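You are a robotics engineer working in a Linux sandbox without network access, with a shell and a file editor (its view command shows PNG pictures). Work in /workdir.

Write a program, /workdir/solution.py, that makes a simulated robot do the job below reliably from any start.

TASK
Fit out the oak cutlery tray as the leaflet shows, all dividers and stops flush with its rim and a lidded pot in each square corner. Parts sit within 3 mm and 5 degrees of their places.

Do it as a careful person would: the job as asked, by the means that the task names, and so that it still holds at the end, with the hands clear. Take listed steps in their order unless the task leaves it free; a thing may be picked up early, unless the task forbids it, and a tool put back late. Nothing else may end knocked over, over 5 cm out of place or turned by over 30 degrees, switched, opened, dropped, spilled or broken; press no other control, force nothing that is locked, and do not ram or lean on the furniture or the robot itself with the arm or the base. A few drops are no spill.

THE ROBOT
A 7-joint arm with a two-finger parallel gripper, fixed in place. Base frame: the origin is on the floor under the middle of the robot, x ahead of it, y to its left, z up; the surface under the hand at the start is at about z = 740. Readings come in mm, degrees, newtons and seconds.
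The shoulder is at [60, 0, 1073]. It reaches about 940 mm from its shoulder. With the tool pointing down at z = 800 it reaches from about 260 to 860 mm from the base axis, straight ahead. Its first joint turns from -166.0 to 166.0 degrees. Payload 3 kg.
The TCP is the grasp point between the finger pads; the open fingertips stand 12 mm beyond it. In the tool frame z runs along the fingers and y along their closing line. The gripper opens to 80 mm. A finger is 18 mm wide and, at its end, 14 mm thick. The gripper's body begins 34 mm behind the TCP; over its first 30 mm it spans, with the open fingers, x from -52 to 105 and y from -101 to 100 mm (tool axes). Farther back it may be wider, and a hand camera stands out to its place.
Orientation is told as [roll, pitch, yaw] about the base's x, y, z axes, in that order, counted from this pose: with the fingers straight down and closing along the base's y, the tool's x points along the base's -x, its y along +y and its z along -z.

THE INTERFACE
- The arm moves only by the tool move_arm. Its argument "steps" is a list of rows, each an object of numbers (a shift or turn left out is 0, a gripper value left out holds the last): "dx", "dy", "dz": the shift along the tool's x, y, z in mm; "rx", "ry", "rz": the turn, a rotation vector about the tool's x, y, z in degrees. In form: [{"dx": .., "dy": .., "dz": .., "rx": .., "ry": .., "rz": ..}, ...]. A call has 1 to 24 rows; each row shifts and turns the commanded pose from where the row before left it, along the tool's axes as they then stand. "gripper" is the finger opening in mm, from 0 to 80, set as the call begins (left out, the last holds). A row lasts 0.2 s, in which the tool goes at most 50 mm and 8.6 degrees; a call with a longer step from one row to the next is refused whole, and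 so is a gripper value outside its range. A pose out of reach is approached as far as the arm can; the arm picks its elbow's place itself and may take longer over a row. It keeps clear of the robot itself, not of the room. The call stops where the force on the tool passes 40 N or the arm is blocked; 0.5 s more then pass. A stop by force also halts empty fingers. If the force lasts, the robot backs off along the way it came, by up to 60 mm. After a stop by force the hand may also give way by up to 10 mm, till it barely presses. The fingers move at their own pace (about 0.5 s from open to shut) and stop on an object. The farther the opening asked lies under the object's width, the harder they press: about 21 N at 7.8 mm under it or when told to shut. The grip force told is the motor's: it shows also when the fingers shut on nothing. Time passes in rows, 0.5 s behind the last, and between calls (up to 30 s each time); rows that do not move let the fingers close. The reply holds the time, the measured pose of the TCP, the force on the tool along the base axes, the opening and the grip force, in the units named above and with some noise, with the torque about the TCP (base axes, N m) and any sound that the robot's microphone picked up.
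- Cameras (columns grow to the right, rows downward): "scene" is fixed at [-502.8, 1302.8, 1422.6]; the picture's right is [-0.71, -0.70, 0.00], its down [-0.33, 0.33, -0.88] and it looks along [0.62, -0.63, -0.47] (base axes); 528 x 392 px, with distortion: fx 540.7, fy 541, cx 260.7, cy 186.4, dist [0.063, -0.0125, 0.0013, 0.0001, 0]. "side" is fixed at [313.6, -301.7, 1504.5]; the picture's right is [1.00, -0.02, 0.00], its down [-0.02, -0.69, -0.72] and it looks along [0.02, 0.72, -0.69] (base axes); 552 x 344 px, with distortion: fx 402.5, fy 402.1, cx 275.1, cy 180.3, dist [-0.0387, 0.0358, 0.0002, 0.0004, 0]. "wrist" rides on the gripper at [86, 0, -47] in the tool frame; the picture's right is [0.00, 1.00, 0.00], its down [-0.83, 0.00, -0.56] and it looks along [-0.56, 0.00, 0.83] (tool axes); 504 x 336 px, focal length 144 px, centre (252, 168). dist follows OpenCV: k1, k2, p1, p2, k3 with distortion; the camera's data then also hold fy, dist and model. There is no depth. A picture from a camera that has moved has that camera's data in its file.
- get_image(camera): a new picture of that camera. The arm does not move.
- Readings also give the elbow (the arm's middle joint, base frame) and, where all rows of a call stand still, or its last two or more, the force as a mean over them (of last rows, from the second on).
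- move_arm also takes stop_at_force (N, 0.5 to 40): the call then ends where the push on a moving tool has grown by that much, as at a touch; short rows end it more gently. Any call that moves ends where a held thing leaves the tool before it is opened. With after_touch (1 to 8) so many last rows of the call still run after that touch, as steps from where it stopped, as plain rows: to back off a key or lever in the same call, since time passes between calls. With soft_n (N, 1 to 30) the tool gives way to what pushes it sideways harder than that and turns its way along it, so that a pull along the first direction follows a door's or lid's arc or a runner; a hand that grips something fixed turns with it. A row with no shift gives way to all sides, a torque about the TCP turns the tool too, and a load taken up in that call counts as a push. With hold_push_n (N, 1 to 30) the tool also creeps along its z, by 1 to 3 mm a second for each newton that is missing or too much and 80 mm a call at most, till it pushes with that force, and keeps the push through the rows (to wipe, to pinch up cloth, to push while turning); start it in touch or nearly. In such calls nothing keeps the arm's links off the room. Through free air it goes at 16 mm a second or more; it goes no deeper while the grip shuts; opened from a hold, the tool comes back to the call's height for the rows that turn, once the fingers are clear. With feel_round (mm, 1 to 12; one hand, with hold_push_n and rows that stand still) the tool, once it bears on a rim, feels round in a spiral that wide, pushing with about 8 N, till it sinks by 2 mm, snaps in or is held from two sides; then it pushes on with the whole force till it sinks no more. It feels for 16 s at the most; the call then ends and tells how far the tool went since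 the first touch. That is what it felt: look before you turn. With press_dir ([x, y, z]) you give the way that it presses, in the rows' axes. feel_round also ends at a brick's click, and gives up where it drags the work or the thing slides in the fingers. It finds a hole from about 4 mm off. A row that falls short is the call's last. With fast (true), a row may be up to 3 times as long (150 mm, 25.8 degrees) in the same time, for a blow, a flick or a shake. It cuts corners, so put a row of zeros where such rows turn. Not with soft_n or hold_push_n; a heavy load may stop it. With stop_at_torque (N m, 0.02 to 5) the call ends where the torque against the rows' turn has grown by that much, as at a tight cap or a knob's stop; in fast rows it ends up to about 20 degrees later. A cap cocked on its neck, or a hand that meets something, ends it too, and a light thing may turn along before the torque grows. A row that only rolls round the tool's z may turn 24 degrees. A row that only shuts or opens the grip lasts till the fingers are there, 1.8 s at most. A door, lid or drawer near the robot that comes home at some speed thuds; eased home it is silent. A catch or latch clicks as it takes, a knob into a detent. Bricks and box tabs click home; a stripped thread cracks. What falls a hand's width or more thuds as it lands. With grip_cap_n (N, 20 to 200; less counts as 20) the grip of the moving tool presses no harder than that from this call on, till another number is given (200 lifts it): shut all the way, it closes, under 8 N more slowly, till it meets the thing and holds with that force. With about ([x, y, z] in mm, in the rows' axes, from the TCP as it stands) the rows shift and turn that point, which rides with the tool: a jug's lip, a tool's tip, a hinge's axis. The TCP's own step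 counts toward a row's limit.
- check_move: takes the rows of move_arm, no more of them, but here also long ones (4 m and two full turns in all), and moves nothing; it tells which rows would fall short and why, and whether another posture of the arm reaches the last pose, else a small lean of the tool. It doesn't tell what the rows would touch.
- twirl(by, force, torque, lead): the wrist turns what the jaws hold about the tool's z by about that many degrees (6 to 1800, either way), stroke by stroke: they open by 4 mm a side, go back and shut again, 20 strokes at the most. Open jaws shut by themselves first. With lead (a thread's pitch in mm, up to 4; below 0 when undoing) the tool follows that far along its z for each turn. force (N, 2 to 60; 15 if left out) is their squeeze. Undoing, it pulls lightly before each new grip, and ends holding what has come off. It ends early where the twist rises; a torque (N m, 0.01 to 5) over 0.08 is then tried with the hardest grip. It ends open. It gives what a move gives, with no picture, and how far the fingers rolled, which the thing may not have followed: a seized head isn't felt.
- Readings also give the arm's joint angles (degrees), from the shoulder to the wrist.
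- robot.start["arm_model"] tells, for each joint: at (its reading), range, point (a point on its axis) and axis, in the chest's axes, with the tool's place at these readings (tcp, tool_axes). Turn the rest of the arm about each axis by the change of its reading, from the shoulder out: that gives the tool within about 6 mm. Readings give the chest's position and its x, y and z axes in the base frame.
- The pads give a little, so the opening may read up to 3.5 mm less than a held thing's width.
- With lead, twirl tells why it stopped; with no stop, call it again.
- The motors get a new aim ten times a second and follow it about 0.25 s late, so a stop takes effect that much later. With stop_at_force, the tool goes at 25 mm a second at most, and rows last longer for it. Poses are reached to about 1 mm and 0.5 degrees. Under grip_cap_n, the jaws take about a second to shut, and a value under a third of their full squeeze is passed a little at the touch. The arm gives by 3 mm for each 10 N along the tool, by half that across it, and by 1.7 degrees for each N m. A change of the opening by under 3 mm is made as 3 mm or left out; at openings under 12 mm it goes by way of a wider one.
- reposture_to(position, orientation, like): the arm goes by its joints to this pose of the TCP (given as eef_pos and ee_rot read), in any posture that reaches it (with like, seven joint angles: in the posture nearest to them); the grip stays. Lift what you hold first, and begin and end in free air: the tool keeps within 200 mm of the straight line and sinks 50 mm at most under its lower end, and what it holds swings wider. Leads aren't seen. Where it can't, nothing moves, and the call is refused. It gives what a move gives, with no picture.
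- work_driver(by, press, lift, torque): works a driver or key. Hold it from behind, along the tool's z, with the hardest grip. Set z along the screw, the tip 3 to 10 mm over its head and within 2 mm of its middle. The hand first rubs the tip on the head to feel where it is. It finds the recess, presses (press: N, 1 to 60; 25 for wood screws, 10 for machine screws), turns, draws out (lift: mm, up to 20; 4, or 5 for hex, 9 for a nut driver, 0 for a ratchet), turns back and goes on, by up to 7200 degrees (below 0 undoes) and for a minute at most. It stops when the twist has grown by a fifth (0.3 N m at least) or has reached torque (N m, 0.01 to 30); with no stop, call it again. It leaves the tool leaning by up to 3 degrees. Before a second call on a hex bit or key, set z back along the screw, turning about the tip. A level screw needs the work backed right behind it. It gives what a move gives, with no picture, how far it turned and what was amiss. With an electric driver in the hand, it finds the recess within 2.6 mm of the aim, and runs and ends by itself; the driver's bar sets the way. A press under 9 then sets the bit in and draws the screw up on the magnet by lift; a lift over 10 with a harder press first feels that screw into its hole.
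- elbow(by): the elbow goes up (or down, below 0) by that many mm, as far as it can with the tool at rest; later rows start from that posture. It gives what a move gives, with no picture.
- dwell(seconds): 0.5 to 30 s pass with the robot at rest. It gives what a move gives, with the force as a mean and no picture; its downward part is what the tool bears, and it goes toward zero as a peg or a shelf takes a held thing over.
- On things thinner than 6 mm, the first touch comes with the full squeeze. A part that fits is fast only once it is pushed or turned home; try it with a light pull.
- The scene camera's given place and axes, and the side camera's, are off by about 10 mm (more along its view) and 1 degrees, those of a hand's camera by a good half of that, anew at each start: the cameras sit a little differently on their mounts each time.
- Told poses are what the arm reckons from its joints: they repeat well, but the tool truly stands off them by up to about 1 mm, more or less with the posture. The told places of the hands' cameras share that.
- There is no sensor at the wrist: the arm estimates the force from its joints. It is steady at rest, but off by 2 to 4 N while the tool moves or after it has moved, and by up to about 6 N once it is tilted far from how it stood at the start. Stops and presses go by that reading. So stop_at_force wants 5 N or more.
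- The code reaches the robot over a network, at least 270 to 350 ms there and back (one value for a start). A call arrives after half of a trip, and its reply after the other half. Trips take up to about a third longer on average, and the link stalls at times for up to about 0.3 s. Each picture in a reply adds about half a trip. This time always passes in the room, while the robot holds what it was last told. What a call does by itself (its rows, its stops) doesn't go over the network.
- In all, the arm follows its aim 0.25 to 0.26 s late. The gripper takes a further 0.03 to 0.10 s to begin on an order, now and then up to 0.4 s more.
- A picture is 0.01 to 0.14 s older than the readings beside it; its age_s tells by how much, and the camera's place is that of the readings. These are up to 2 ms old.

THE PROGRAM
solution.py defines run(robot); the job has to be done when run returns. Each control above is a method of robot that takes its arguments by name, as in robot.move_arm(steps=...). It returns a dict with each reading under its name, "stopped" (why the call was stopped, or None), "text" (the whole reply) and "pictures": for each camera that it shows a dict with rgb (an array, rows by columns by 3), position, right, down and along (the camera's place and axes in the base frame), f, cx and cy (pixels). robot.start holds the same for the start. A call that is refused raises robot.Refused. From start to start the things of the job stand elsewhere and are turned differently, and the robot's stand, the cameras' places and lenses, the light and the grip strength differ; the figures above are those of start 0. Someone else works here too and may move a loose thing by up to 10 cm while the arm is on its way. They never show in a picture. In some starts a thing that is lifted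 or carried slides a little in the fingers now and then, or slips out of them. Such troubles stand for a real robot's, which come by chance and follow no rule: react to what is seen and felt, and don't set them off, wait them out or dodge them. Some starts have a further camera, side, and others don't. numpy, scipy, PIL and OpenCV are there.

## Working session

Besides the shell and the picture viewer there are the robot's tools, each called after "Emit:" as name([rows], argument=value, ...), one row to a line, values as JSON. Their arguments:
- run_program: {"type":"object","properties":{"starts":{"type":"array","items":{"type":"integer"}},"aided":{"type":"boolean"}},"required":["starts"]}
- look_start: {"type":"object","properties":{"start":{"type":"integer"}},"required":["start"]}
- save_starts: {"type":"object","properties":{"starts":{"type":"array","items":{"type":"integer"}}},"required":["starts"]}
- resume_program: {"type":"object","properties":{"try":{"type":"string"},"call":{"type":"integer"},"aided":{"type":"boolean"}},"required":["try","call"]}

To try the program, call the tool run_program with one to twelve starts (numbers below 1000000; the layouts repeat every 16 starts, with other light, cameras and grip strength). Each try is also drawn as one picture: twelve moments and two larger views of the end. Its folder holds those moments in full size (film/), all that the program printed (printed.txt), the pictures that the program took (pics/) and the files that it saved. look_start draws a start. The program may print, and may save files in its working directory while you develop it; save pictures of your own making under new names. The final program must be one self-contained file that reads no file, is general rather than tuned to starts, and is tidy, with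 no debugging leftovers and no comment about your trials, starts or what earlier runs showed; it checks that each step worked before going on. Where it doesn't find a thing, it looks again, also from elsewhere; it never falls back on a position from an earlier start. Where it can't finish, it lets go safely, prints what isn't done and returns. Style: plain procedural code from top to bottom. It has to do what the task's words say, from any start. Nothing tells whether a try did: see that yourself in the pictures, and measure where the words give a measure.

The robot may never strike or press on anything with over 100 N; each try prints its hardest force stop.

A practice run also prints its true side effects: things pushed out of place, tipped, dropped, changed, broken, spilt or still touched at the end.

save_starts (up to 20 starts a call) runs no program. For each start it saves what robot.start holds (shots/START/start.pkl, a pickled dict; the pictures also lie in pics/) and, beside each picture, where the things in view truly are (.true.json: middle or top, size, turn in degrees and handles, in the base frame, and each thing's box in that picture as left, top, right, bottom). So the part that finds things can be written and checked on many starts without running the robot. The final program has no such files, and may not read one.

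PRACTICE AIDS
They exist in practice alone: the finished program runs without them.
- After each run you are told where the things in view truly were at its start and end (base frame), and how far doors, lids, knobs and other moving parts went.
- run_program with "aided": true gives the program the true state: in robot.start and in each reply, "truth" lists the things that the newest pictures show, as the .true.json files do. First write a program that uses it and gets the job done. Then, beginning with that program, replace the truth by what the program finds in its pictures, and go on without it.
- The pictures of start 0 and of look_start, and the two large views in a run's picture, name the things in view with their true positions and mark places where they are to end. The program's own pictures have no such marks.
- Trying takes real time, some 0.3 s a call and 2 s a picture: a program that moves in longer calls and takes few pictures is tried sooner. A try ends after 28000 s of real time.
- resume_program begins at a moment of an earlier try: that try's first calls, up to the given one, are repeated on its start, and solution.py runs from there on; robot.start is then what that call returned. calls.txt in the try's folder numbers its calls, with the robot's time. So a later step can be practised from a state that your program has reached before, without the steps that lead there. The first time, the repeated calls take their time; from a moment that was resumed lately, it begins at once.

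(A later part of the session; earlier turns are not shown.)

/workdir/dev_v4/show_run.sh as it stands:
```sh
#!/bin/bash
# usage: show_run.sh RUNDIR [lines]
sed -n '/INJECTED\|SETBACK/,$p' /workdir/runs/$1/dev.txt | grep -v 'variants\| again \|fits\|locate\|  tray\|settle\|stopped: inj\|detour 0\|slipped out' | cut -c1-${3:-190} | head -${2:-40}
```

```bash
cd /workdir/dev; cat g_plan.py
```

```text
# ---------------------------------------------------------------- choosing grips

CELL, PLAN_HALF, SLACK = 2.0, 1200.0, 2.5


def relief(things, grow=cv2.dilate):
    """A plan of the heights of these things, each grown a little."""
    heights = np.full((int(2 * PLAN_HALF / CELL),) * 2, TABLE, np.float32)
    blocks = [carry(placed(thing), corners(block)) for thing in things for block in SHAPES[thing["kind"]]["boxes"]]
    for points in sorted(blocks, key=lambda points: points[:, 2].max()):
        cells = np.rint((points[:, :2] + PLAN_HALF) / CELL).astype(np.int32)
        cv2.fillConvexPoly(heights, cv2.convexHull(cells), points[:, 2].max())
    return grow(heights, np.ones((3, 3)))


def clearance(heights, points):
    """How high each point stands over the plan."""
    return points[..., 2] - sample(heights, (points[..., :2] + PLAN_HALF) / CELL, cv2.INTER_NEAREST)


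@functools.lru_cache(None)
def hand_points(opening):
    """Points on the outside of the hand."""
    points = [FOREARM_END]
    for low, high in (*hand_boxes(opening), *CAMERA_AND_WRIST):
        grid = lattice(*[np.linspace(a, b, int((b - a) / (10 if high[2] > -50 else 30)) + 2) for a, b in zip(low, high)])
        points.append(grid[((grid == low) | (grid == high)).any(1)])
    return np.concatenate(points)


def lowest(tool, opening):
    return carry(tool, hand_points(round(opening)))[:, 2].min()


def new_grip(point, approach, closing, width, cost, final):
    """A way to hold a part, with the fingertips at that point of its frame.

    A final grip is one with which the part can be fitted in. The fingers come to the pose "entry";
    where that differs from "pose", the part is turned as they close. They end within "slack" of the width.
    """
    pose = shift(*point - 12 * approach)
    pose[:3, :3] = np.c_[np.cross(closing, approach), closing, approach]
    return {"pose": pose, "entry": pose, "width": width, "slack": SLACK, "opening": width + 14, "cost": cost, "final": final}


def side_grips(kind):
    """Grips on two opposite faces, from all round and at several depths and places."""
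    low, high = SHAPES[kind]["boxes"][0] if kind == "lid" else bounds(kind)
    # A divider is best held where the camera just sees its end or its outer notch.
    camera_x, best, others = (inv(state["camera to tool"]) @ state["mount"])[0, 3], 0.0, ()
    if kind in LONG:
        best, others = camera_x - 18 - HALF_LENGTH[kind], (-124, -110, -90, -60, -15, 10, 30, 50, 90, 110, 124)
    elif kind == "cross":
        best, others = max(-17.0, camera_x - 4 + LANES[0]), (-152, -135, -118, -79, -52, 17, 52, 79, 118, 135, 152)
    elif kind == "stop":
        others = (-22, 22)
    axes = [axis for axis in range(3) if high[axis] - low[axis] < 66 and (axis < 2 or kind in HALF_LENGTH)]
    depths = (24, 13, 6.5) if kind in HALF_LENGTH else (16, 9, 6)
    for axis, sign, angle, along, depth in itertools.product(axes, (1, -1), range(0, 360, 15), (best, *others), depths):
        if along != best and (axis == 0 or angle % 45):
            continue
        closing = np.eye(3)[axis] * sign
        approach = turn(*closing * angle)[:3, :3] @ ([0, 1, 0] if axis == 2 else [0, 0, -1])
        anchor = (low + high) / 2 + [along * (sign if kind == "cross" else 1), 0, 0]
        entry = np.min(np.where(approach > 0, anchor - low, high - anchor) / np.maximum(np.abs(approach), 1e-9))
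        final = angle == 0 and kind != "lid" and (axis == 1 or kind == "pot") and (sign > 0 or kind not in LONG)
        final = final and abs(along) < high[0] - 15
        cost = (depths[0] - depth) / 3 + abs(along - best * final) / 15 + (5 if along != best and final else 0)
        yield new_grip(anchor + min(depth - entry, entry + 7) * approach, approach, closing, high[axis] - low[axis], cost, final)


def knob_grips():
    slants = [(pitch, 1.3 + 9 * abs(np.sin(np.radians(pitch)))) for pitch in range(-45, 46, 15)] + [(0, 7.0)]
    for yaw, (pitch, height) in itertools.product(range(0, 360, 15), slants):
        _, closing, approach = (turn(z=yaw) @ FINGERS_DOWN @ turn(y=pitch))[:3, :3].T
        point = np.array([0, 0, LID_PLATE + height]) + 5 * approach * [1, 1, 0]
        yield new_grip(point, approach, closing, KNOB, height - 4, pitch == 0)


def askew(grip, kind):
    """Grips like this one on a plank that leans. One taken by its faces is righted, one taken by its edges is not."""
    section = lattice([0], span(4, 1), np.arange(PLANK + 1))
    by_faces, depth = grip["width"] < 10, 12 - carry(inv(grip["pose"]), section)[:, 2].min()
    if abs(grip["pose"][0, 0]) < 0.99 or by_faces != (depth > 10):
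        return
    for angle in (-45, -30, -15, 15, 30, 45) if by_faces else (-24, -12, 12, 24):
        entry = grip["pose"] @ turn(x=angle)
        _, across, deep = carry(inv(entry), section).T
        tips = deep.min() + depth if by_faces else max(deep[across.argmin()], deep[across.argmax()]) + 4
        across = across[deep < tips + 1]
        entry = entry @ shift(0, (across.min() + across.max()) / 2, tips - 12)
        held_so = {} if by_faces else {"pose": entry, "width": np.ptp(across)}
        yield {**grip, **held_so, "entry": entry, "opening": np.ptp(across) + 13, "cost": grip["cost"] + 2 + abs(angle) / 4}


def rough_grips(kind, pose):
    """Grips from straight above on a part as it lies. It may turn in any way as the fingers close."""
    for yaw in (0, 90, 180, 270):
        axes = pose[:3, :3].T @ (lengthwise(pose) @ turn(z=yaw))[:3, :3]
        x, y, z = (edge_samples(kind)["point"] @ axes).T
        between = np.abs(x - x.mean()) < 12
        low, high = y[between].min(), y[between].max()
        contact = min(z[between & (y < low + 1)].max(), z[between & (y > high - 1)].max())
        for height in np.arange(1, min(contact - z.min() - 1, 9)) if high - low < 66 else ():
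            tips = axes @ [x.mean(), (low + high) / 2, z.min() + height]
            yield {**new_grip(tips, -axes[:, 2], axes[:, 1], high - low, 20 + 1.5 * height, False), "slack": high - low - 5}


def workable(kind, found):
    """The grips in which only the finger pads meet the part, each also with the fingers opened less wide."""
    found = [grip for grip in found
             if not within(SHAPES[kind]["boxes"], carry(grip["entry"], hand_points(round(grip["opening"])))).any()]
    return [{**grip, "opening": grip["opening"] - less, "cost": grip["cost"] + cost}
            for less, cost in ((0, 0), (7, 3), (10, 12)) for grip in found]


@functools.lru_cache(None)
def proper_grips(kind):
    found = [*side_grips(kind), *(knob_grips() if kind == "lid" else ())]
    return workable(kind, found + [other for grip in found if kind in HALF_LENGTH for other in askew(grip, kind)])


def fallen_in(part):
    """Whether the part is a stop or lid that has fallen into the tray."""
    return part["kind"] in ("stop", "lid") and covers(state["tray"], placed(part)[None, :3, 3], 0)[0]


def grips(part):
    kind = part["kind"]
    return proper_grips(kind) + workable(kind, rough_grips(kind, placed(part)) if fallen_in(part) else ())


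def hand_cost(tool, opening, heights):
    """The cost of bringing the hand to that pose along its fingers; infinite where it can't get there."""
    back = tool @ shift(z=-50)
    cost = lean(tool) / 15 + max(strain(tool), strain(back))
    if cost == np.inf:
        return cost
    points = hand_points(round(opening))
    room = min(clearance(heights, carry(at, points)).min() for at in (tool, tool @ shift(z=-20), back))
    return cost + max(0.0, 5 - room) if room > 1 else np.inf


def grip_cost(grip, pose, heights):
    return grip["cost"] + hand_cost(pose @ grip["entry"], grip["opening"], heights)


def mistrust(grip, part):
    """The cost of a grip for being like those that have failed on the part."""
    return sum(4 * (grip is failed) + 4 * (norm((grip["pose"] - failed["pose"])[:3, 3]) < 15)
               for failed in part["failed grips"] if failed["width"] == grip["width"])


def crowding(tool):
    """How much that isn't listed, such as the leaflet, seems to stand where the hand's body would be."""
    body = carry(tool, lattice(np.linspace(-67, 120, 9), np.linspace(-116, 116, 11), [-28]))
    behind = carry(inv(state["site"]), body)[:, 1] > 180
    return occupancy(body[behind], state["views"], not_table).sum() / 3 if behind.any() else 0.0


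def resting(kind, tipped):
    """The pose of a part that is turned so, with its middle over the origin and its lowest corner at that level."""
    points = np.concatenate([corners(block) for block in SHAPES[kind]["boxes"]])
    return shift(*-carry(tipped, bounds(kind).mean(0))[:2], -carry(tipped, points)[:, 2].min()) @ tipped


def stances(kind):
    """The ways in which a part may be set down at a spot, each with a cost for what is then left to do.

    A divider or stop is set down beside the rack: upright, or with its top edge on the rack's feet,
    or else so that it tips over and lies flat.
    """
    if kind in HALF_LENGTH:
        ways = [turn(z=yaw) for yaw in (90, -90)]
        ways += [way @ shift(z=PLANK) @ turn(x=180) for way in ways if kind == "stop"]
        propped = shift(PLANK / 2 - 11, 0, 4) @ turn(y=-90) @ shift(z=-PLANK / 2)
        wrong_way = turn(y=90 if kind == "stop" else 180)
        return ([(0, shift(14) @ way) for way in ways]
                + [(26 - tilt / 4, shift(z=RACK_TOP) @ turn(y=tilt) @ propped @ way) for tilt in (0, 12, 24) for way in ways]
                + [(40, shift(16) @ resting(kind, turn(y=20) @ way @ wrong_way)) for way in ways])
    tilts = (15, 90) if kind == "pot" else (25, 40, 55, 70, 80, 145)
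    tipped = [(tilt / 3 + 10 * (tilt >= 90), turn(z=yaw) @ turn(y=tilt) @ turn(z=-yaw))
              for tilt in tilts for yaw in (0, 90, 180, 270)]
    return [(cost, resting(kind, pose)) for cost, pose in [(0, np.eye(4))] + tipped]


def bench(along=0.0):
    """A frame on the table at the side of the cross divider's rack, with x pointing away from rack and tray."""
    for rack in state["things"]:
        if rack["kind"] == "cross rack":
            sides = [rack["pose"] @ shift(along) @ turn(z=yaw) @ shift(19) for yaw in (90, -90)]
            return max(sides, key=lambda side: norm((side - state["site"])[:2, 3]))
    raise Setback("there is no rack to set it down by")


def bench_places(part):
    """The places beside the rack for a divider or stop, the freest first.

    Each comes with the points that have to be clear for it, and the pots and lids that stand on them.
    """
    places = []
    for along in {"cross": (26,), "stop": CROSS_FEET[::-1]}.get(part["kind"], (4,)):
        points = carry(bench(along), lattice(range(6, 66, 5), span(max(56, HALF_LENGTH[part["kind"]] + 4), 4), [0]))
        in_the_way = [thing for thing in loose_ware(part) if clearance(relief([thing]), points).min() < -1]
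        places.append((bench(along), points, in_the_way))
    return sorted(places, key=lambda place: len(place[2]))


def free_spots(heights, keep_off):
    """Places on the table with room around them, each with a cost; none near the points `keep_off`."""
    points, size = plan_points(state["site"], *TABLE_PLAN)
    reach = norm(points[:, :2] - SHOULDER[:2], axis=1)
    free = state["bare table"] & (clearance(heights, points) > -1) & (reach < 800)
    for point in keep_off[::5]:
        free &= norm((points - point)[:, :2], axis=1) > 70
    free = np.pad(free.reshape(size), 1).astype(np.uint8)
    room = TABLE_PLAN[2] * cv2.distanceTransform(free, cv2.DIST_L2, 5)[1:-1, 1:-1].ravel()
    cost = np.where(room >= 45, np.maximum(0, 80 - room) / 8 + np.abs(reach - 540) / 60, np.inf)
    best = [i for i in set(peaks(-cost, points, 10, 50)) if cost[i] < np.inf]
    return [(cost[i], shift(*points[i]) @ turn(z=yaw)) for i in best for yaw in range(0, 360, 15)]


def free_grips(part, *without):
    """The grips that the hand can get to, with their costs, the best first."""
    heights = relief(known(part, *without))
    options = [(grip_cost(grip, placed(part), heights) + mistrust(grip, part), grip) for grip in grips(part)]
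    return sorted((option for option in options if option[0] < np.inf), key=lambda option: option[0])


def plan_move(part, options, keep_off=()):
    """Chooses one of the grips, and a pose on the table in which to set the part down for a better one."""
    kind, heights = part["kind"], relief(known(part))
    pairs = [(cost + left + lean(stance @ grip["pose"]) / 15, grip, stance)
             for cost, grip in options for left, stance in stances(kind)
             if lowest(stance @ grip["pose"], grip["opening"]) > 1]
    if kind in HALF_LENGTH:
        spots = [(0, spot) for spot, _, in_the_way in bench_places(part) if not in_the_way]
    else:
        spots = free_spots(heights, keep_off)
    spots = [(cost + norm((spot - placed(part))[:2, 3]) / 120, spot) for cost, spot in spots]
    best = np.inf, None, None
    for cost, grip, stance in sorted(pairs, key=lambda pair: pair[0])[:4000 // (len(spots) + 20)]:
        cost += crowding(placed(part) @ grip["entry"])
        for spot_cost, spot in spots:
            if cost + spot_cost < best[0]:
                total = cost + spot_cost + hand_cost(spot @ stance @ grip["pose"], grip["width"] + 12, heights)
                if total < best[0]:
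                    best = total, grip, spot @ stance
    log("   detour", len(pairs), len(spots), best[0], *([] if best[1] is None else [as_step(best[1]["pose"]), best[1]["width"], as_step(inv(state["site"]) @ best[2]), lean(placed(part) @ best[1]["entry"]), twist(placed(part) @ best[1]["entry"]), lean(best[2] @ best[1]["pose"]), twist(best[2] @ best[1]["pose"])]))  #D
    return best[1:]


def loose_ware(part):
    """The pots and lids on the table, but for this part."""
    return [thing for thing in known(part) if thing["kind"] in ("pot", "lid") and thing["on"] == "table"]


def neighbours(part):
    """The loose pots and lids near the part; first those whose going would free the most grips."""
    near = [thing for thing in loose_ware(part) if covers(part, thing["pose"][None, :3, 3], 110)[0]]
    return sorted(near, key=lambda thing: (-len(free_grips(part, thing)), norm((thing["pose"] - placed(part))[:2, 3])))


def plan_righting(part):
    """For a plank that leans on the rack's feet, top edge up: where the fingers start, and the slide that rights it."""
    pose, outward = inv(bench()) @ placed(part), bench()[:3, 0]
    out, _, up = carry(pose, foot(part)).T
    if pose[0, 2] > -0.2 or pose[2, 2] < 0.2 or np.abs(out - 24).max() > 22 or up.max() > 12:
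        return None
    middle = (inv(bench()) @ bench(1))[1, 3] * pose[1, 3]
    places = (-20, 5, -45, -70) if is_long(part["kind"]) else [x for x in CROSS_FEET if abs(x - middle) < 20]
    heights, slide, options = relief(known(part)), shift(*outward * -out.max()), [(np.inf, None)]
    for (rank, along), height, yaw in itertools.product(enumerate(places), (3, 7, 12), (0, 180)):
        tool = bench(along) @ shift(out.max() + 14.5, 0, height) @ turn(z=yaw) @ FINGERS_DOWN @ shift(z=-12)
        cost = hand_cost(tool, 0, heights) + hand_cost(shift(*outward * 3.5) @ slide @ tool, 0, heights)
        options.append((cost + height / 2 + rank, tool))
    cost, tool = min(options, key=lambda option: option[0])
    log("   righting", cost, out, pose[2, 2])  #D
    return (tool, slide) if cost < np.inf else None


def lengthwise(pose):
    """The turn about the vertical that goes with the pose's x."""
    return turn(z=np.degrees(np.arctan2(pose[1, 0], pose[0, 0])))


def presses(part):
    """Poses of the shut fingers on top of the part, each with a cost."""
    kind, pose = part["kind"], placed(part)
    for along in np.unique(span(0.6, 0.3) * extent(kind)[0] / 2 * is_long(kind)):
        middle = carry(pose, bounds(kind).mean(0) + [along, 0, 0])
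        depth = first_hit(pose, SHAPES[kind]["boxes"], middle + [0, 0, 400], middle[None], 0.0)[0]
        spot = shift(z=400 * (1 - min(depth, 1))) @ shift(*middle) @ lengthwise(pose)
        for yaw, (pitch, aside) in itertools.product(range(0, 360, 15), ((0, 0), (0, 6), (0, -6), (15, -9), (30, -9))):
            yield abs(along) / 15 + abs(aside) / 3, spot @ turn(z=yaw) @ FINGERS_DOWN @ turn(y=pitch) @ shift(-aside, 0, -12)


def pushes(part, side):
    """Poses of the shut fingers just off one end of the part, each with a cost."""
    pose, (low, high) = placed(part), bounds(part["kind"])
    face = carry(pose, lattice([side * high[0]], *np.linspace(low[1:], high[1:], 12).T))
    heights = np.linspace(face[:, 2].min() + 2, face[:, 2].max() - 4, 4)
    for (cost, height), yaw in itertools.product(enumerate(heights), (0, 90, 180, 270)):
        spot = shift(*face[face[:, 2] > height - 2, :2].mean(0), height) @ lengthwise(pose)
        yield cost, spot @ shift(side * (18 if yaw % 180 else 13)) @ turn(z=yaw) @ FINGERS_DOWN @ shift(z=-12)


def laid_flat(part):
    """The pose in which the part would lie on the bare table, tipped onto its nearest face."""
    pose, middle = placed(part), bounds(part["kind"]).mean(0)
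    axis = np.abs(pose[2, :3]).argmax()
    tipped = np.eye(4)
    tipped[:3, :3] = Rotation.align_vectors([0, 0, np.sign(pose[2, axis])], pose[:3, axis])[0].as_matrix() @ pose[:3, :3]
    return shift(*carry(pose, middle)[:2], TABLE + extent(part["kind"])[axis] / 2) @ tipped @ shift(*-middle)


def slides(part, angles, solid):
    """The slides that the part has room for, each with its angle to the part's length."""
    pose, inner = placed(part), edge_samples(part["kind"])["inner"]
    touching = np.minimum(clearance(solid, carry(pose, inner)), 0).sum()
    for angle in angles:
        for length in range(2, 130, 3):
            slide = shift(*(lengthwise(pose) @ turn(z=angle))[:3, 0] * length)
            body = carry(slide @ pose, inner)
            off_site = (np.abs(carry(inv(state["site"]), body.mean(0))[:2]) > [620, 140]).any()
            if off_site or np.minimum(clearance(solid, body), 0).sum() < touching - 25:
                break
            if length % 12 == 8 and length > 8:
                yield angle, slide


def plan_slide(part, useless):
    """For a part that only useless grips reach, the best slide: its cost, where the fingers start, the slide, and whether they press.

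    A part can be pushed at its ends, or pressed on and drawn along, which works best where it lies about level.
    """
    kind, pose, heights, solid = part["kind"], placed(part), relief(known(part)), relief(known(part), cv2.erode)
    level = np.abs(pose[2, :3]).max() > 0.93
    rest, options = laid_flat(part) if level else pose, []
    usable = [grip for grip in grips(part)
              if lowest(rest @ grip["entry"], grip["opening"]) > TABLE + 1 and not any(grip is other for other in useless)]
    usable = sorted(usable, key=lambda grip: grip["cost"] + lean(rest @ grip["entry"]) / 15)[::len(usable) // 300 * 2 + 1]
    for angle, slide in slides(part, np.arange(0, 360, 22.5 if level else 90), solid):
        lying = carry(slide @ rest, edge_samples(kind)["inner"])
        lift = (lying[:, 2].min() - TABLE - clearance(solid, lying).min()) * level
        end = shift(z=lift) @ slide @ rest
        costs = sorted(grip_cost(grip, end, heights) + 10 * (not grip["final"]) for grip in usable)
        cost = np.minimum((costs + [60] * 4)[:4], 60).mean() + 3 * np.clip(lift - FLOOR, 0, 10)
        options.append((cost + crowding(shift(z=30) @ end) + norm(slide[:3, 3]) / 20, angle, slide))
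    on_top = [(cost + (3 if level else 15), tool, True) for cost, tool in presses(part) if hand_cost(tool, 0, heights) < np.inf]
    log("   slides", len(usable), len(options), len(on_top), sorted((round(o[0]), o[1]) for o in options)[:4])  #D
    for cost, angle, slide in sorted(options, key=lambda option: option[0]):
        at_end = [(*push, False) for push in pushes(part, 1 if angle else -1) if angle % 180 == 0]
        stages = [as_pose(as_step(slide) * share) for share in np.linspace(0, 1, 6)]
        ways = [(extra + max(hand_cost(stage @ tool, 0, heights) for stage in stages), tool, pressing)
                for extra, tool, pressing in on_top + at_end]
        extra, tool, pressing = min(ways, key=lambda way: way[0], default=(np.inf, None, False))
        if extra < np.inf:
            return cost, tool, slide, pressing
    return np.inf, None, None, False
```

```bash
cd /workdir/dev; cat h_task.py; cat z_dev.py
```

```text
# ---------------------------------------------------------------- picking up and setting down


def pick(robot, part, grip):
    """Takes the part where it lies, after a last look at it. In the tray's shade that look may tell nothing."""
    part.update(on="table", pose=placed(part))
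    travel(robot, part["pose"] @ grip["entry"] @ shift(z=-50), gripper=grip["opening"])
    view, before = look(robot), part["pose"]
    steps = steps_of(span(3, 0.5), span(3, 0.5), yaw=span(1, 0.5)) @ parent_axes(part)
    part["pose"] = part["pose"] @ as_pose(search(part, [view], steps))
    tilt = 0.1 if np.abs(before[2, :3]).max() > 0.9999 else 1.5
    support = refine(part, [view], (3, 3, 0.3, tilt, tilt, 3))
    log("pre-grasp", part["kind"], view["n"], support, as_step(inv(before) @ part["pose"]))  #D
    if support < state["least support"]:
        part["pose"] = before
        if not fallen_in(part):
            part.update({"lost": True, "failed grips": part["failed grips"] + [grip]})
            raise Setback("it is no longer where it was")

    tool, righted = part["pose"] @ grip["entry"], grip["entry"] is not grip["pose"]
    move(robot, tool @ shift(z=-40), tool, stop_at_force=8)
    x, _, z, _, pitch, _ = miss = as_step(inv(tool) @ state["tool"])
    if np.abs(miss).max() < 4:
        set_fingers(robot, 0)
        if righted and state["opening"] > 4:
            rise(robot, 15, pace=4, stop_at_force=12)
    log("gripped", state["opening"], grip["width"], miss, as_step(inv(grip["pose"]) @ grip["entry"]))  #D
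    if abs(state["opening"] - grip["width"] + 0.5) > grip["slack"]:
        part.update({"lost": True, "failed grips": part["failed grips"] + [grip]})
        let_go(robot, grip)
        raise Setback("the fingers did not get hold of it")
    in_hand = inv(grip["pose"] @ as_pose([x, 0, z, 0, pitch, 0]))
    part.update(on="hand", origin=tool @ in_hand, grip=grip, pose=in_hand)
    rise(robot, 50)


def shove(robot, part, tool, slide, pressing=False):
    """Slides the part with the shut fingers, which either press on it or push against it."""
    log("slide", as_step(inv(state["site"]) @ tool), state["site"][:3, :3].T @ slide[:3, 3], pressing)  #D
    part.update({"on": "table", "pose": placed(part), "lost": True, "failed grips": []})
    travel(robot, tool @ shift(z=-40), gripper=0)
    touched = not move(robot, tool @ shift(z=10 * pressing), pace=3, stop_at_force=6)
    log("   down", touched, as_step(inv(tool) @ state["tool"]), state["reply"]["ft_force"])  #D
    if touched == pressing:
        rise(robot, -2 * pressing)
        move(robot, slide @ state["aim"], pace=3, stop_at_force=16 if pressing else 11)
        log("   slid", as_step(inv(slide @ tool) @ state["tool"]), state["reply"]["ft_force"])  #D
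        part["pose"] = shift(*(state["tool"] - tool)[:2, 3] * 0.8) @ part["pose"]
    if not pressing:
        move(robot, shift(*-4 * slide[:3, 3] / norm(slide[:3, 3])) @ state["aim"], pace=3)
    rise(robot, 45, pace=10)


def let_go(robot, grip):
    set_fingers(robot, min(grip["opening"], grip["width"] + 12))
    move(robot, state["aim"] @ shift(z=-50), pace=15)


def fit_held(part, views, freedom=1.0):
    """Fits the part in the hand. It is taken to have slid or pivoted far only where the pictures clearly say so."""
    start, fits = part["pose"], []
    for widths, favour in (((0.7,), 0.04), ((10, 2), 0.0)):
        part["pose"] = start
        for wide in widths:
            pads, reach = inv(part["pose"]), span(wide, wide / 10)
            pivots = [as_step(pads @ turn(y=pitch) @ part["pose"]) for pitch in span(wide, wide / 14)]
            slides = steps_of(np.unique(reach * freedom), span(0.8 * freedom, 0.4), reach) @ parent_axes(part)
            part["pose"] = part["pose"] @ as_pose(search(part, views, (np.array(pivots)[:, None] + slides).reshape(-1, 6)))
        sigma = (0.1 + freedom, 1, 2, 0.3, 1, 2 if part["grip"]["width"] == KNOB else 0.3)
        fits.append((refine(part, views, sigma, (2, 1.5, 1.5, 1.5)) + favour, part["pose"]))
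    log("   fits", [(s, as_step(inv(start) @ p)[[0, 2, 4]]) for s, p in fits])  #D
    support, part["pose"] = max(fits, key=lambda fit: fit[0])
    return support


def hover(robot, part, pose):
    """Pictures of the held part against three backgrounds, ending a little above the pose."""
    tool, views = pose @ inv(part["pose"]), []
    travel(robot, shift(z=26) @ tool @ shift(12 if lean(tool) > 20 else 28))
    for target in (state["aim"], shift(z=21) @ tool @ shift(8, 12), shift(z=16) @ tool):
        if views:
            move(robot, target, pace=20)
        views.append(look(robot))
    return views


def set_down(robot, part, rest):
    """Sets the held part down in that pose."""
    fit_held(part, hover(robot, part, shift(z=45) @ rest))
    tool = rest @ inv(part["pose"])
    move(robot, shift(z=12) @ tool, pace=10)
    move(robot, tool, pace=3, stop_at_force=8)
    part.update(on="table", pose=placed(part, state["tool"]))
    log("set down", as_step(inv(rest) @ part["pose"]), state["reply"]["ft_force"])  #D
    unsteady = np.abs(rest[2, :3]).max() < 0.99 or part["kind"] in HALF_LENGTH or part["grip"]["slack"] > SLACK
    part["lost"] = unsteady or np.abs(as_step(inv(rest) @ part["pose"])).max() > 4
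    let_go(robot, part["grip"])


def move_aside(robot, things, keep_off):
    """Moves the first of these pots and lids that can be moved away from the points; tells whether one was."""
    for thing in things:
        grip, rest = plan_move(thing, free_grips(thing), keep_off)
        if grip is not None:
            log("make room", thing["kind"])  #D
            pick(robot, thing, grip)
            set_down(robot, thing, rest)
            return True
    return False


def advance(robot, part):
    """Takes the part in a grip to fit it in with, or else takes one step toward that; tells whether it is held."""
    kind, options = part["kind"], free_grips(part)
    finals = [(cost + crowding(placed(part) @ grip["entry"]), grip) for cost, grip in options if grip["final"]]
    log("plan", kind, len(options), [round(c) for c, _ in finals[:8]])  #D
    cost, grip = min(finals, key=lambda option: option[0], default=(np.inf, None))
    righting = plan_righting(part) if kind in HALF_LENGTH and cost > 5 else None
    if righting:
        shove(robot, part, *righting)
        return False
    if grip is not None:
        pick(robot, part, grip)
        return True

    keep_off = carry(placed(part), edge_samples(kind)["point"])
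    if kind in HALF_LENGTH:
        places = bench_places(part)
        keep_off = np.concatenate([keep_off] + [room for _, room, _ in places])
        if move_aside(robot, places[0][2], keep_off):
            return False
    grip, rest = plan_move(part, options)
    if grip is not None:
        pick(robot, part, grip)
        set_down(robot, part, rest)
        return False

    near, (cost, *slide) = neighbours(part), plan_slide(part, [grip for _, grip in options])
    if not ((cost > 50 or len(free_grips(part, *near)) > len(options)) and move_aside(robot, near, keep_off)):
        if cost == np.inf:
            part["lost"] = True
            raise Setback("the hand can't get at it")
        shove(robot, part, *slide)
    return False


# ---------------------------------------------------------------- fitting in

SYMMETRY = {"cross": (0, 180), "stop": (0, 180), "pot": (0, 90, 180, 270), "lid": (0, 90, 180, 270)}
# For each attempt: the nudge along and across the part, and the force at which to stop.
ATTEMPTS = ((0, 0, 8), (0, 0, 8), (0.5, 0, 10), (-0.5, 0, 10), (0, 0.6, 12), (0, -0.6, 12),
            (1.3, 0, 15), (-1.3, 0, 15))


def track_tray(views):
    tray = state["tray"]
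    tray["pose"] = shift(*tray["pose"][:2, 3], TABLE) @ turn(z=heading(tray["pose"]))
    steps = steps_of(span(4, 0.5), span(4, 0.5), span(1, 0.5), yaw=span(1.5, 0.25))
    before = tray["pose"]  #D
    tray["pose"] = tray["pose"] @ as_pose(search(tray, views, steps))
    support = refine(tray, views, (3, 3, 1, 0.2, 0.2, 1))
    log("   tray", support, as_step(inv(before) @ tray["pose"]))  #D
    if support < state["least support"]:
        tray["lost"] = True
        raise Setback("the tray is no longer where it was")


def insert(robot, part, host, seat):
    """Lowers the held part into its seat, a pose in the frame of the tray or of a pot."""
    kind, half, away = part["kind"], extent(part["kind"])[0] / 2, 1.0
    depth = LID_PLUG if kind == "lid" else RIM - FLOOR

    def tool_at(height, nudge=np.eye(4)):
        return placed(host) @ seat @ shift(z=height) @ nudge @ inv(part["pose"])

    turns = [turn(z=angle) for angle in SYMMETRY.get(kind, (0,))]
    seat = seat @ min(turns, key=lambda turned: strain(within_reach(tool_at(0, turned))))
    for along, across, force in ATTEMPTS:
        views = hover(robot, part, placed(host) @ seat @ shift(z=depth))
        track_tray(views)
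        if host is not state["tray"]:
            before = host["pose"]  #D
            refine(host, views, (0.6, 0.6, 0.2, 0.1, 0.1, 0.6), (1.5, 1.5, 1.5))
            log("   pot", as_step(inv(before) @ host["pose"]))  #D
        before = part["pose"]  #D
        support = fit_held(part, views)
        log("hover", kind, views[-1]["n"], support, as_step(inv(before) @ part["pose"]), along * away, across)  #D
        if support < 0.8 * state["least support"]:
            raise Setback("it can't be made out in the fingers")

        # After a catch the part is moved away from the end that caught, and a divider is swung at that end.
        nudge = shift(along * away, across)
        if half > 100:
            nudge = shift(along * away, across / 2) @ turn(z=np.degrees(-away * across / 2 / half))
        settle(robot, tool_at(depth + 4, nudge), carry(part["pose"], foot(part)), (0.3, 0.25))

        # The fingers that hold a pot stay above the rim; a lid is pressed home.
        fingers = (inv(placed(host)) @ tool_at(0) @ shift(z=12))[2, 3]
        end = max(0.0, RIM + 2 - fingers) if kind == "pot" else 1.0
        for height, allowed in [(-1.0, 3.5)] if kind == "lid" else [(depth - 11, depth - 6), (end, end + 9)]:
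            rise(robot, (tool_at(height) - state["aim"])[2, 3], pace=3, stop_at_force=force)
            view = look(robot)
            support = fit_held(part, [view], 0.0)
            heights = carry(inv(placed(host) @ seat) @ placed(part, state["tool"]), foot(part))[:, 2]
            log("down", view["n"], support, state["reply"]["ft_force"], height, heights)  #D
            if heights.max() > allowed:
                break
        else:
            part.update(on="tray", pose=inv(state["tray"]["pose"]) @ placed(host) @ seat)
            return let_go(robot, part["grip"])
        if np.ptp(heights) > 3:
            away = -np.sign(foot(part)[heights.argmax(), 0])
        rise(robot, depth + 20 - heights.min(), pace=10)
    raise Setback("it does not go in")


def is_seated(part, views):
    """Whether the pictures show the part right down in the seat that it is listed in.

    If a raised or tilted pose suits them clearly better, the part is given that one.
    """
    seat, kind, fits = part["pose"], part["kind"], []
    half_x, half_y, _ = extent(kind) / 2
    tilts = np.degrees(span(6, 1))
    steps = steps_of(z=np.arange(0, 12, 0.5), roll=tilts / half_y if half_y > 20 else (0,), pitch=tilts / half_x)
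    for start, favour in ((seat, 0.05), (seat @ as_pose(search(part, views, steps)), 0.0)):
        part["pose"] = start
        support = refine(part, views, (0.5, 0.5, 0.3, *np.degrees([0.3 / max(half_y, 28), 0.3 / half_x]), 0.5), (1.5, 1.5, 1.5))
        fits.append((support + favour, part["pose"]))
    support, part["pose"] = max(fits, key=lambda fit: fit[0])
    raised = (carry(inv(seat) @ part["pose"], foot(part)) - foot(part))[:, 2]
    upright = kind in HALF_LENGTH or right_way_round(part, views) > 0.6
    log("seated", kind, views[-1]["n"], [f[0] for f in fits], raised, upright)  #D
    return support > 1.1 * state["least support"] and raised.max() < 3 and upright


def inspect(robot, part):
    """Looks at a part that is listed in its seat, from two opposite sides."""
    middle = shift(*placed(part)[:2, 3], TABLE) @ turn(z=heading(placed(part)))
    views = [look_from(robot, middle @ turn(z=yaw), -95, 0, 185, 0) for yaw in (82, -98)]
    track_tray(views)
    return is_seated(part, views)


def has_got_in(robot, part, host, seat, slack):
    """Whether a part that was last known within `slack` of its seat turns out to sit in it."""
    for angle in SYMMETRY.get(part["kind"], (0,)):
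        pose, before = placed(host) @ seat @ turn(z=angle), dict(part)
        if np.abs(carry(placed(part), foot(part)) - carry(pose, foot(part)))[:, :2].max() < slack and lean(placed(part)) < 20:
            part.update(on="tray", pose=inv(state["tray"]["pose"]) @ pose, lost=False)
            if inspect(robot, part):
                return True
            part.update(before)
    return False


# ---------------------------------------------------------------- the job

NAMES = {"cross": "cross divider", "plain": "plain divider", "left": "left housed divider",
         "right": "right housed divider", "stop": "lane stop", "pot": "pot", "lid": "lid"}
JOBS = [("cross", shift(0, CROSS_Y, FLOOR))]
JOBS += [(kind, shift(LANES[lane], 0, FLOOR) @ turn(z=90)) for kind, lane in (("plain", 1), ("plain", 2), ("left", 0), ("right", 3))]
JOBS += [("stop", shift(side * 132.2, STOP_Y, FLOOR)) for side in (-1, 1)]
JOBS += [("pot", shift(side * 131.2, 101.2, FLOOR)) for side in (-1, 1)]
JOBS += [("lid", shift(z=POT - LID_PLUG))] * 2
TRIES = 24


def fit_part(robot, part, host, seat):
    """Gets the part into its seat, starting afresh after each setback; tells whether it is there."""
    for _ in range(TRIES):
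        try:
            for thing in held():
                set_down(robot, thing, thing["origin"])
            if state["tray"]["lost"]:
                find_tray_again(robot)
            for thing in state["things"]:
                if thing["lost"] and thing is not part:
                    find_again(robot, thing)
            if part["lost"]:
                if has_got_in(robot, part, host, seat, 25):
                    return True
                find_again(robot, part)
                if has_got_in(robot, part, host, seat, 8):
                    return True
            if advance(robot, part):
                insert(robot, part, host, seat)
                if inspect(robot, part):
                    return True
                part["lost"] = True
        except (Setback, robot.Refused) as setback:
            print(f"{NAMES[part['kind']]}: {setback}")
            log("SETBACK", part["kind"], setback)  #D
    return False


def next_part(kind):
    """The loose part of that kind that is nearest to the tray; one yet to be found if none is listed."""
    loose = [thing for thing in state["things"] if thing["kind"] == kind and thing["on"] == "table"]
    if not loose:
        loose = [{**new_thing(kind, state["site"]), "lost": True}]
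        state["things"] += loose
    return min(loose, key=lambda thing: norm((thing["pose"] - state["site"])[:2, 3]))


def fit_out(robot, undone):
    """Does the jobs in their order, striking each off the list, and then checks them all once more."""
    find_tray(robot)
    survey(robot)
    pots, fitted = [], []
    for kind, seat in JOBS:
        part, host = next_part(kind), pots.pop(0) if kind == "lid" else state["tray"]
        if not fit_part(robot, part, host, seat):
            return
        undone.remove(kind)
        fitted.append((part, host, seat))
        if kind == "pot":
            pots.append(part)

    views = circle(robot, state["tray"]["pose"], 210, 125)
    track_tray(views)
    for part, host, seat in fitted:
        if part["kind"] == "pot" or is_seated(part, views) or has_got_in(robot, part, host, seat, 25):
            continue
        part["lost"] = True
        if part["kind"] == "cross" or not fit_part(robot, part, host, seat):
            undone.append(part["kind"])


def withdraw(robot):
    """Sets down what the hand may still hold and lifts it clear."""
    for part in held():
        set_down(robot, part, part["origin"])
    rise(robot, max(0.0, TABLE + 260 - state["aim"][2, 3]), pace=30)


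def run(robot):
    robot = Recorder(robot)  #D
    note(robot.start)
    if RESUME: return resume(robot)  #D
    state["camera to tool"] = inv(make_view(robot.start["pictures"]["wrist"])["told"]) @ state["tool"]
    undone = [kind for kind, _ in JOBS]
    for step in (functools.partial(fit_out, undone=undone), withdraw):
        try:
            step(robot)
        except (Setback, robot.Refused) as setback:
            print(f"Stopped: {setback}")
        except Exception:  #D
            import traceback; traceback.print_exc(file=sys.stdout)  #D
    print("Not fitted: " + ", ".join(NAMES[kind] for kind in undone) if undone else "The tray is fitted out.")
    log("END", undone)  #D
    robot.save()  #D


import pickle, os, sys, copy
np.set_printoptions(suppress=True, linewidth=220, precision=2)
DROP = {}
RESUME = None
OVER_TRAY = 2
def fmt(a):
    if isinstance(a, (float, np.floating)): return f"{a:.2f}"
    if isinstance(a, (list, tuple)): return "[" + " ".join(fmt(x) for x in a) + "]"
    if isinstance(a, np.ndarray) and a.ndim == 1: return "[" + " ".join(f"{x:.2f}" for x in a) + "]"
    return str(a)
def log(*a):
    with open("dev.txt", "a") as f: f.write(f"{state.get('reply', {}).get('time', 0):.0f}s c{state.get('calls', 0)} " + " ".join(fmt(x) for x in a) + "\n")
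def snapshot(part, views):
    keys = ("mount", "table colour", "things", "tray", "site", "camera to tool", "palettes", "least support", "bare table")
    return copy.deepcopy(({k: state[k] for k in keys}, part, [v["n"] for v in views]))
def versus_truth(robot, part):
    name = {"cross": "cross", "stop": "stop", "pot": "walnut pot", "lid": "lid"}.get(part["kind"], "divider")
    c = carry(placed(part), bounds(part["kind"]).mean(0))
    for _, _, r in robot.calls[::-1][:12]:
        T = [t for t in r.get("truth") or [] if name in t["name"]]
        if T:
            t = min(T, key=lambda t: norm(np.array(t["centre"]) - c))
            return [t["name"], np.array(t["centre"]) - c, t["yaw"], t["tilt"]]
class Recorder:
    def __init__(self, robot):
        self.robot, self.start, self.Refused, self.calls, self.views = robot, robot.start, robot.Refused, [], 0
        self.random = np.random.default_rng(int(robot.start["pictures"]["wrist"]["rgb"].sum()))
        self.countdown = None
    def count(self): return self.views
    def raw(self, name, **kw):
        r = getattr(self.robot, name)(**kw)
        self.calls.append((name, kw, r)); state["calls"] = state.get("calls", 0) + 1
        self.views += name == "get_image"
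        if "sound" in r and r["sound"]: log("SOUND", r["sound"])
        return r
    def __getattr__(self, name):
        def call(**kw):
            if name == "move_arm" and DROP and held() and "gripper" not in kw and "stop_at_force" not in kw:
                part = held()[0]
                if "doom" not in part and part["kind"] in DROP and part["grip"]["final"] and not part.get("tried"):
                    part["doom"] = int(self.random.integers(5, 32 if part["kind"] != "cross" else 25)) if self.random.random() < DROP.get(part["kind"], 0) else 10 ** 6
                rows = kw["steps"]
                if OVER_TRAY:
                    part["doom"], pose = 10 ** 6, state["tool"]
                    for k, row in enumerate(rows):
                        pose = pose @ as_pose([row.get(key, 0) for key in ("dx", "dy", "dz", "rx", "ry", "rz")])
                        here = carry(inv(state["site"]) @ pose @ part["pose"], foot(part))
                        if (len(rows) > 5 and part.get("drops", 0) < OVER_TRAY and (np.abs(here.mean(0)[:2]) < [165, 135]).all()
                                and here[:, 2].min() > 66 and self.random.random() < DROP.get(part["kind"], 0) and part["grip"]["final"]):
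                            part["doom"], part["drops"] = k, part.get("drops", 0) + 1
                            break
                part.setdefault("doom", 10 ** 6)
                if part["doom"] < len(rows):
                    k = part["doom"]; part["doom"] = 10 ** 6
                    if k: self.raw(name, steps=rows[:k])
                    r = self.raw(name, steps=rows[k:k + 2], gripper=part["grip"]["width"] + 5)
                    log("INJECTED DROP", part["kind"], r["eef_pos"])
                    return {**self.raw(name, steps=[{}] * 3, gripper=0), "stopped": "injected drop"}
                part["doom"] -= len(rows)
            return self.raw(name, **kw)
        return call
    def save(self):
        pickle.dump((self.start, self.calls), open("calls.pkl", "wb"))
        pickle.dump(state.get("snapshots", []), open("snapshots.pkl", "wb"))
def resume(robot):
    st, part, _ = pickle.load(open(f"/workdir/runs/{RESUME[0]}/snapshots.pkl", "rb"))[RESUME[1]]
    state.update(st)
    for t in state["things"]: t["failed grips"] = []
    state["views"] = [look(robot)] * 2
    kind = part["kind"]
    done = [t for t in state["things"] if t["kind"] == kind and t["on"] == "tray" and t is not part]
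    seat = [s for k, s in JOBS if k == kind][len(done)]
    host = state["tray"] if kind != "lid" else sorted([t for t in state["things"] if t["kind"] == "pot"], key=lambda t: t["pose"][0, 3])[len(done)]
    try:
        print(fit_part(robot, part, host, seat))
    except Exception:
        import traceback; traceback.print_exc(file=sys.stdout)
    robot.save()
```

```bash
cd /workdir/dev; ls /workdir/runs | tail -30; cat t21.py; cat show_run.sh; cat verdict.py; grep -h "fits" /workdir/runs/030_start73/dev.txt | head -5
```

```text
025_start56
025_start57
025_start58
026_start58
027_start56
028_start60
028_start61
028_start62
028_start63
028_start64
028_start65
028_start66
028_start67
028_start68
028_start69
028_start70
028_start71
029_start68
030_start72
030_start73
030_start74
030_start75
030_start76
030_start77
030_start78
030_start79
030_start80
030_start81
030_start82
030_start83
import glob,re,collections,sys
S=collections.defaultdict(list)
for f in sorted(sum([glob.glob(f'/workdir/runs/{p}_*/dev.txt') for p in sys.argv[1:]],[])):
    n=0;kind=None;H=[]
    for l in open(f):
        w=l.split()
        if w[2]=='hover': n+=1; kind=w[3]
        elif w[2]=='down' and kind and w[3].isdigit(): H.append(re.findall(r'\[([^\]]*)\]',l)[-1].split()[::2])
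        elif w[2] in('seated','SETBACK','gripped') and n:
            S[kind].append(n)
            if n>2: print(f.split('/')[3],kind,n,w[2],' '.join('/'.join(f'{float(x):.1f}' for x in h) for h in H))
            n=0;H=[]
for k,v in S.items(): print(k,sorted(collections.Counter(v).items()))
#!/bin/bash
# usage: show_run.sh RUNDIR [lines] [width]: the recovery steps of a run
sed -n '/INJECTED\|SETBACK/,$p' /workdir/runs/$1/dev.txt | grep -v 'variants\| again \|fits\|locate\|  tray\|settle\|stopped: inj\|detour\|slipped out\|pre-grasp\|  pot \|down [0-9]\|hover\|drift\|stopped: stopped in row\|   down\|plan .* 0 \[\]' | sed 's/\.\([0-9]\)[0-9]/.\1/g; s/^[0-9]*s //' | cut -c1-${3:-150} | head -${2:-40}
"""checks the end truth of runs: usage verdict.py RUNPREFIX..."""
import sys,glob,os
print(os.listdir('/workdir/runs/025_start58'))
172s c85    fits [[0.57 [0.44 -0.38 -0.21]] [0.53 [0.43 -0.39 -0.20]]]
196s c101    fits [[0.60 [0.06 0.05 -0.08]] [0.56 [0.02 -0.02 -0.02]]]
201s c104    fits [[0.62 [0.01 0.01 -0.01]] [0.58 [-0.03 -0.04 0.04]]]
247s c128    fits [[0.66 [-0.07 1.36 -0.26]] [0.63 [-0.07 1.37 -0.26]]]
257s c134    fits [[0.68 [0.19 0.65 -0.25]] [0.64 [0.15 0.54 -0.21]]]
```

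```bash
cd /workdir/dev; cat > t22.py <<'E'
import glob,re,sys
n=0
for f in sorted(sum([glob.glob(f'/workdir/runs/{p}_*/dev.txt') for p in sys.argv[1:]],[])):
    L=open(f).read().splitlines()
    for i,l in enumerate(L):
        if ' fits ' in l:
            n+=1
            v=[float(x) for x in re.findall(r'-?\d+\.\d+',l.split('fits')[1])]
            if v[4]>v[0]:
                print(f.split('/')[3], l.split('fits')[1], '|', L[i+1][:100])
print(n)
E
python3 t22.py 028 030; python3 t21.py 028 030
```

```text
028_start63  [[0.59 [0.48 -0.54 -0.68]] [0.63 [1.73 -1.63 -1.18]]] | 1588s c774 hover lid 174 0.63 [1.73 1.53 -1.63 0.02 -1.18 -1.00] 0.00 0
028_start64  [[0.56 [-0.31 1.34 0.07]] [0.61 [-0.23 -0.37 -0.03]]] | 824s c473 down 99 0.61 [-3.30 2.50 5.70] -1.00 [5.53 -2.05 5.63 -1.95]
028_start66  [[0.55 [0.90 0.79 0.38]] [0.59 [0.93 0.84 0.40]]] | 619s c335 hover stop 74 0.59 [0.93 0.27 0.84 -0.10 0.40 -0.11] 0.00 0
028_start70  [[0.54 [-0.70 0.11 1.47]] [0.62 [-1.51 -0.39 2.42]]] | 192s c105 down 27 0.62 [-0.60 4.30 3.50] 33.00 [41.74 41.74 24.58 24.57]
028_start70  [[0.70 [0.39 -0.15 -1.15]] [0.72 [1.26 2.36 -2.31]]] | 338s c208 down 39 0.72 [-4.40 2.50 4.80] 33.00 [30.49 30.52 43.09 43.11]
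028_start70  [[0.68 [0.34 -0.74 -0.63]] [0.71 [1.07 2.19 -2.16]]] | 356s c222 down 43 0.71 [-2.20 -0.30 2.60] 33.00 [29.93 29.91 41.84 41.83]
030_start73  [[0.65 [-0.81 0.12 0.51]] [0.67 [-3.32 1.12 1.23]]] | 529s c278 hover stop 66 0.67 [-3.32 -0.63 1.12 -0.05 1.23 -0.36] 0.00 0
030_start73  [[0.69 [0.37 0.39 -0.76]] [0.77 [3.18 -1.69 -5.59]]] | 609s c339 down 80 0.77 [-0.90 1.30 -0.10] 1.00 [-3.60 -3.62 2.86 2.84]
030_start76  [[0.59 [0.28 0.43 -0.37]] [0.60 [1.26 -0.30 -0.08]]] | 162s c85 hover cross 26 0.60 [1.26 -0.13 -0.30 0.16 -0.08 0.00] 0.00 0
030_start77  [[0.38 [-0.81 1.71 -1.09]] [0.41 [-3.06 -0.95 10.01]]] | 786s c485 hover stop 106 0.41 [-3.06 -0.12 -0.95 -0.08 10.01 0.00] 0.00 0.60
030_start80  [[0.41 [-0.59 -1.06 -0.08]] [0.63 [0.40 -2.94 -0.03]]] | 653s c304 set down [0.02 -0.10 0.92 0.09 -0.23 0.24] [-1.00 3.20 0.80]
030_start80  [[0.44 [-0.20 0.43 -0.32]] [0.48 [0.49 0.26 -0.04]]] | 1331s c701 hover lid 152 0.48 [0.49 2.31 0.26 5.91 -0.04 -1.95] 0.00 0
030_start80  [[0.64 [0.32 -0.36 -0.09]] [0.65 [-0.18 -0.37 0.80]]] | 1409s c754 down 164 0.65 [-0.60 0.90 -0.30] -1.00 [-0.57 -0.49 -1.18 -1.10]
840
028_start60 stop 7 SETBACK 40.8/41.1 41.4/41.4 42.3/41.6 41.3/41.4 41.4/42.1 42.7/41.8 41.0/41.5
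028_start61 stop 5 seated 41.6/41.9 41.6/41.8 42.1/42.0 41.9/41.5 33.0/32.9 1.5/1.9
028_start63 stop 3 seated 41.9/41.9 43.3/42.0 32.7/33.0 1.4/2.1
028_start70 plain 3 seated 30.5/43.1 29.9/41.8 32.6/30.0 2.3/1.0
030_start73 stop 4 seated 44.7/45.0 45.4/45.4 45.3/45.9 33.0/33.2 -3.6/2.9
030_start76 stop 3 seated 42.9/42.6 42.7/42.2 33.1/33.1 2.2/1.1
030_start77 cross 5 seated 41.9/43.3 28.1/38.5 28.8/38.5 29.5/38.1 31.5/33.4 -0.0/1.9
030_start77 stop 5 seated 41.9/40.8 41.7/41.5 42.1/41.0 40.0/39.8 32.9/33.6 1.6/3.7
030_start78 stop 4 seated 42.0/41.9 41.7/41.9 41.4/42.1 32.9/33.1 0.8/0.9
cross [(1, 21), (2, 2), (5, 1)]
plain [(1, 45), (2, 2), (3, 1)]
left [(1, 23), (2, 1)]
right [(1, 24)]
stop [(1, 37), (2, 5), (3, 2), (4, 2), (5, 2), (7, 1)]
pot [(1, 46), (2, 1)]
lid [(1, 43), (2, 3)]
```

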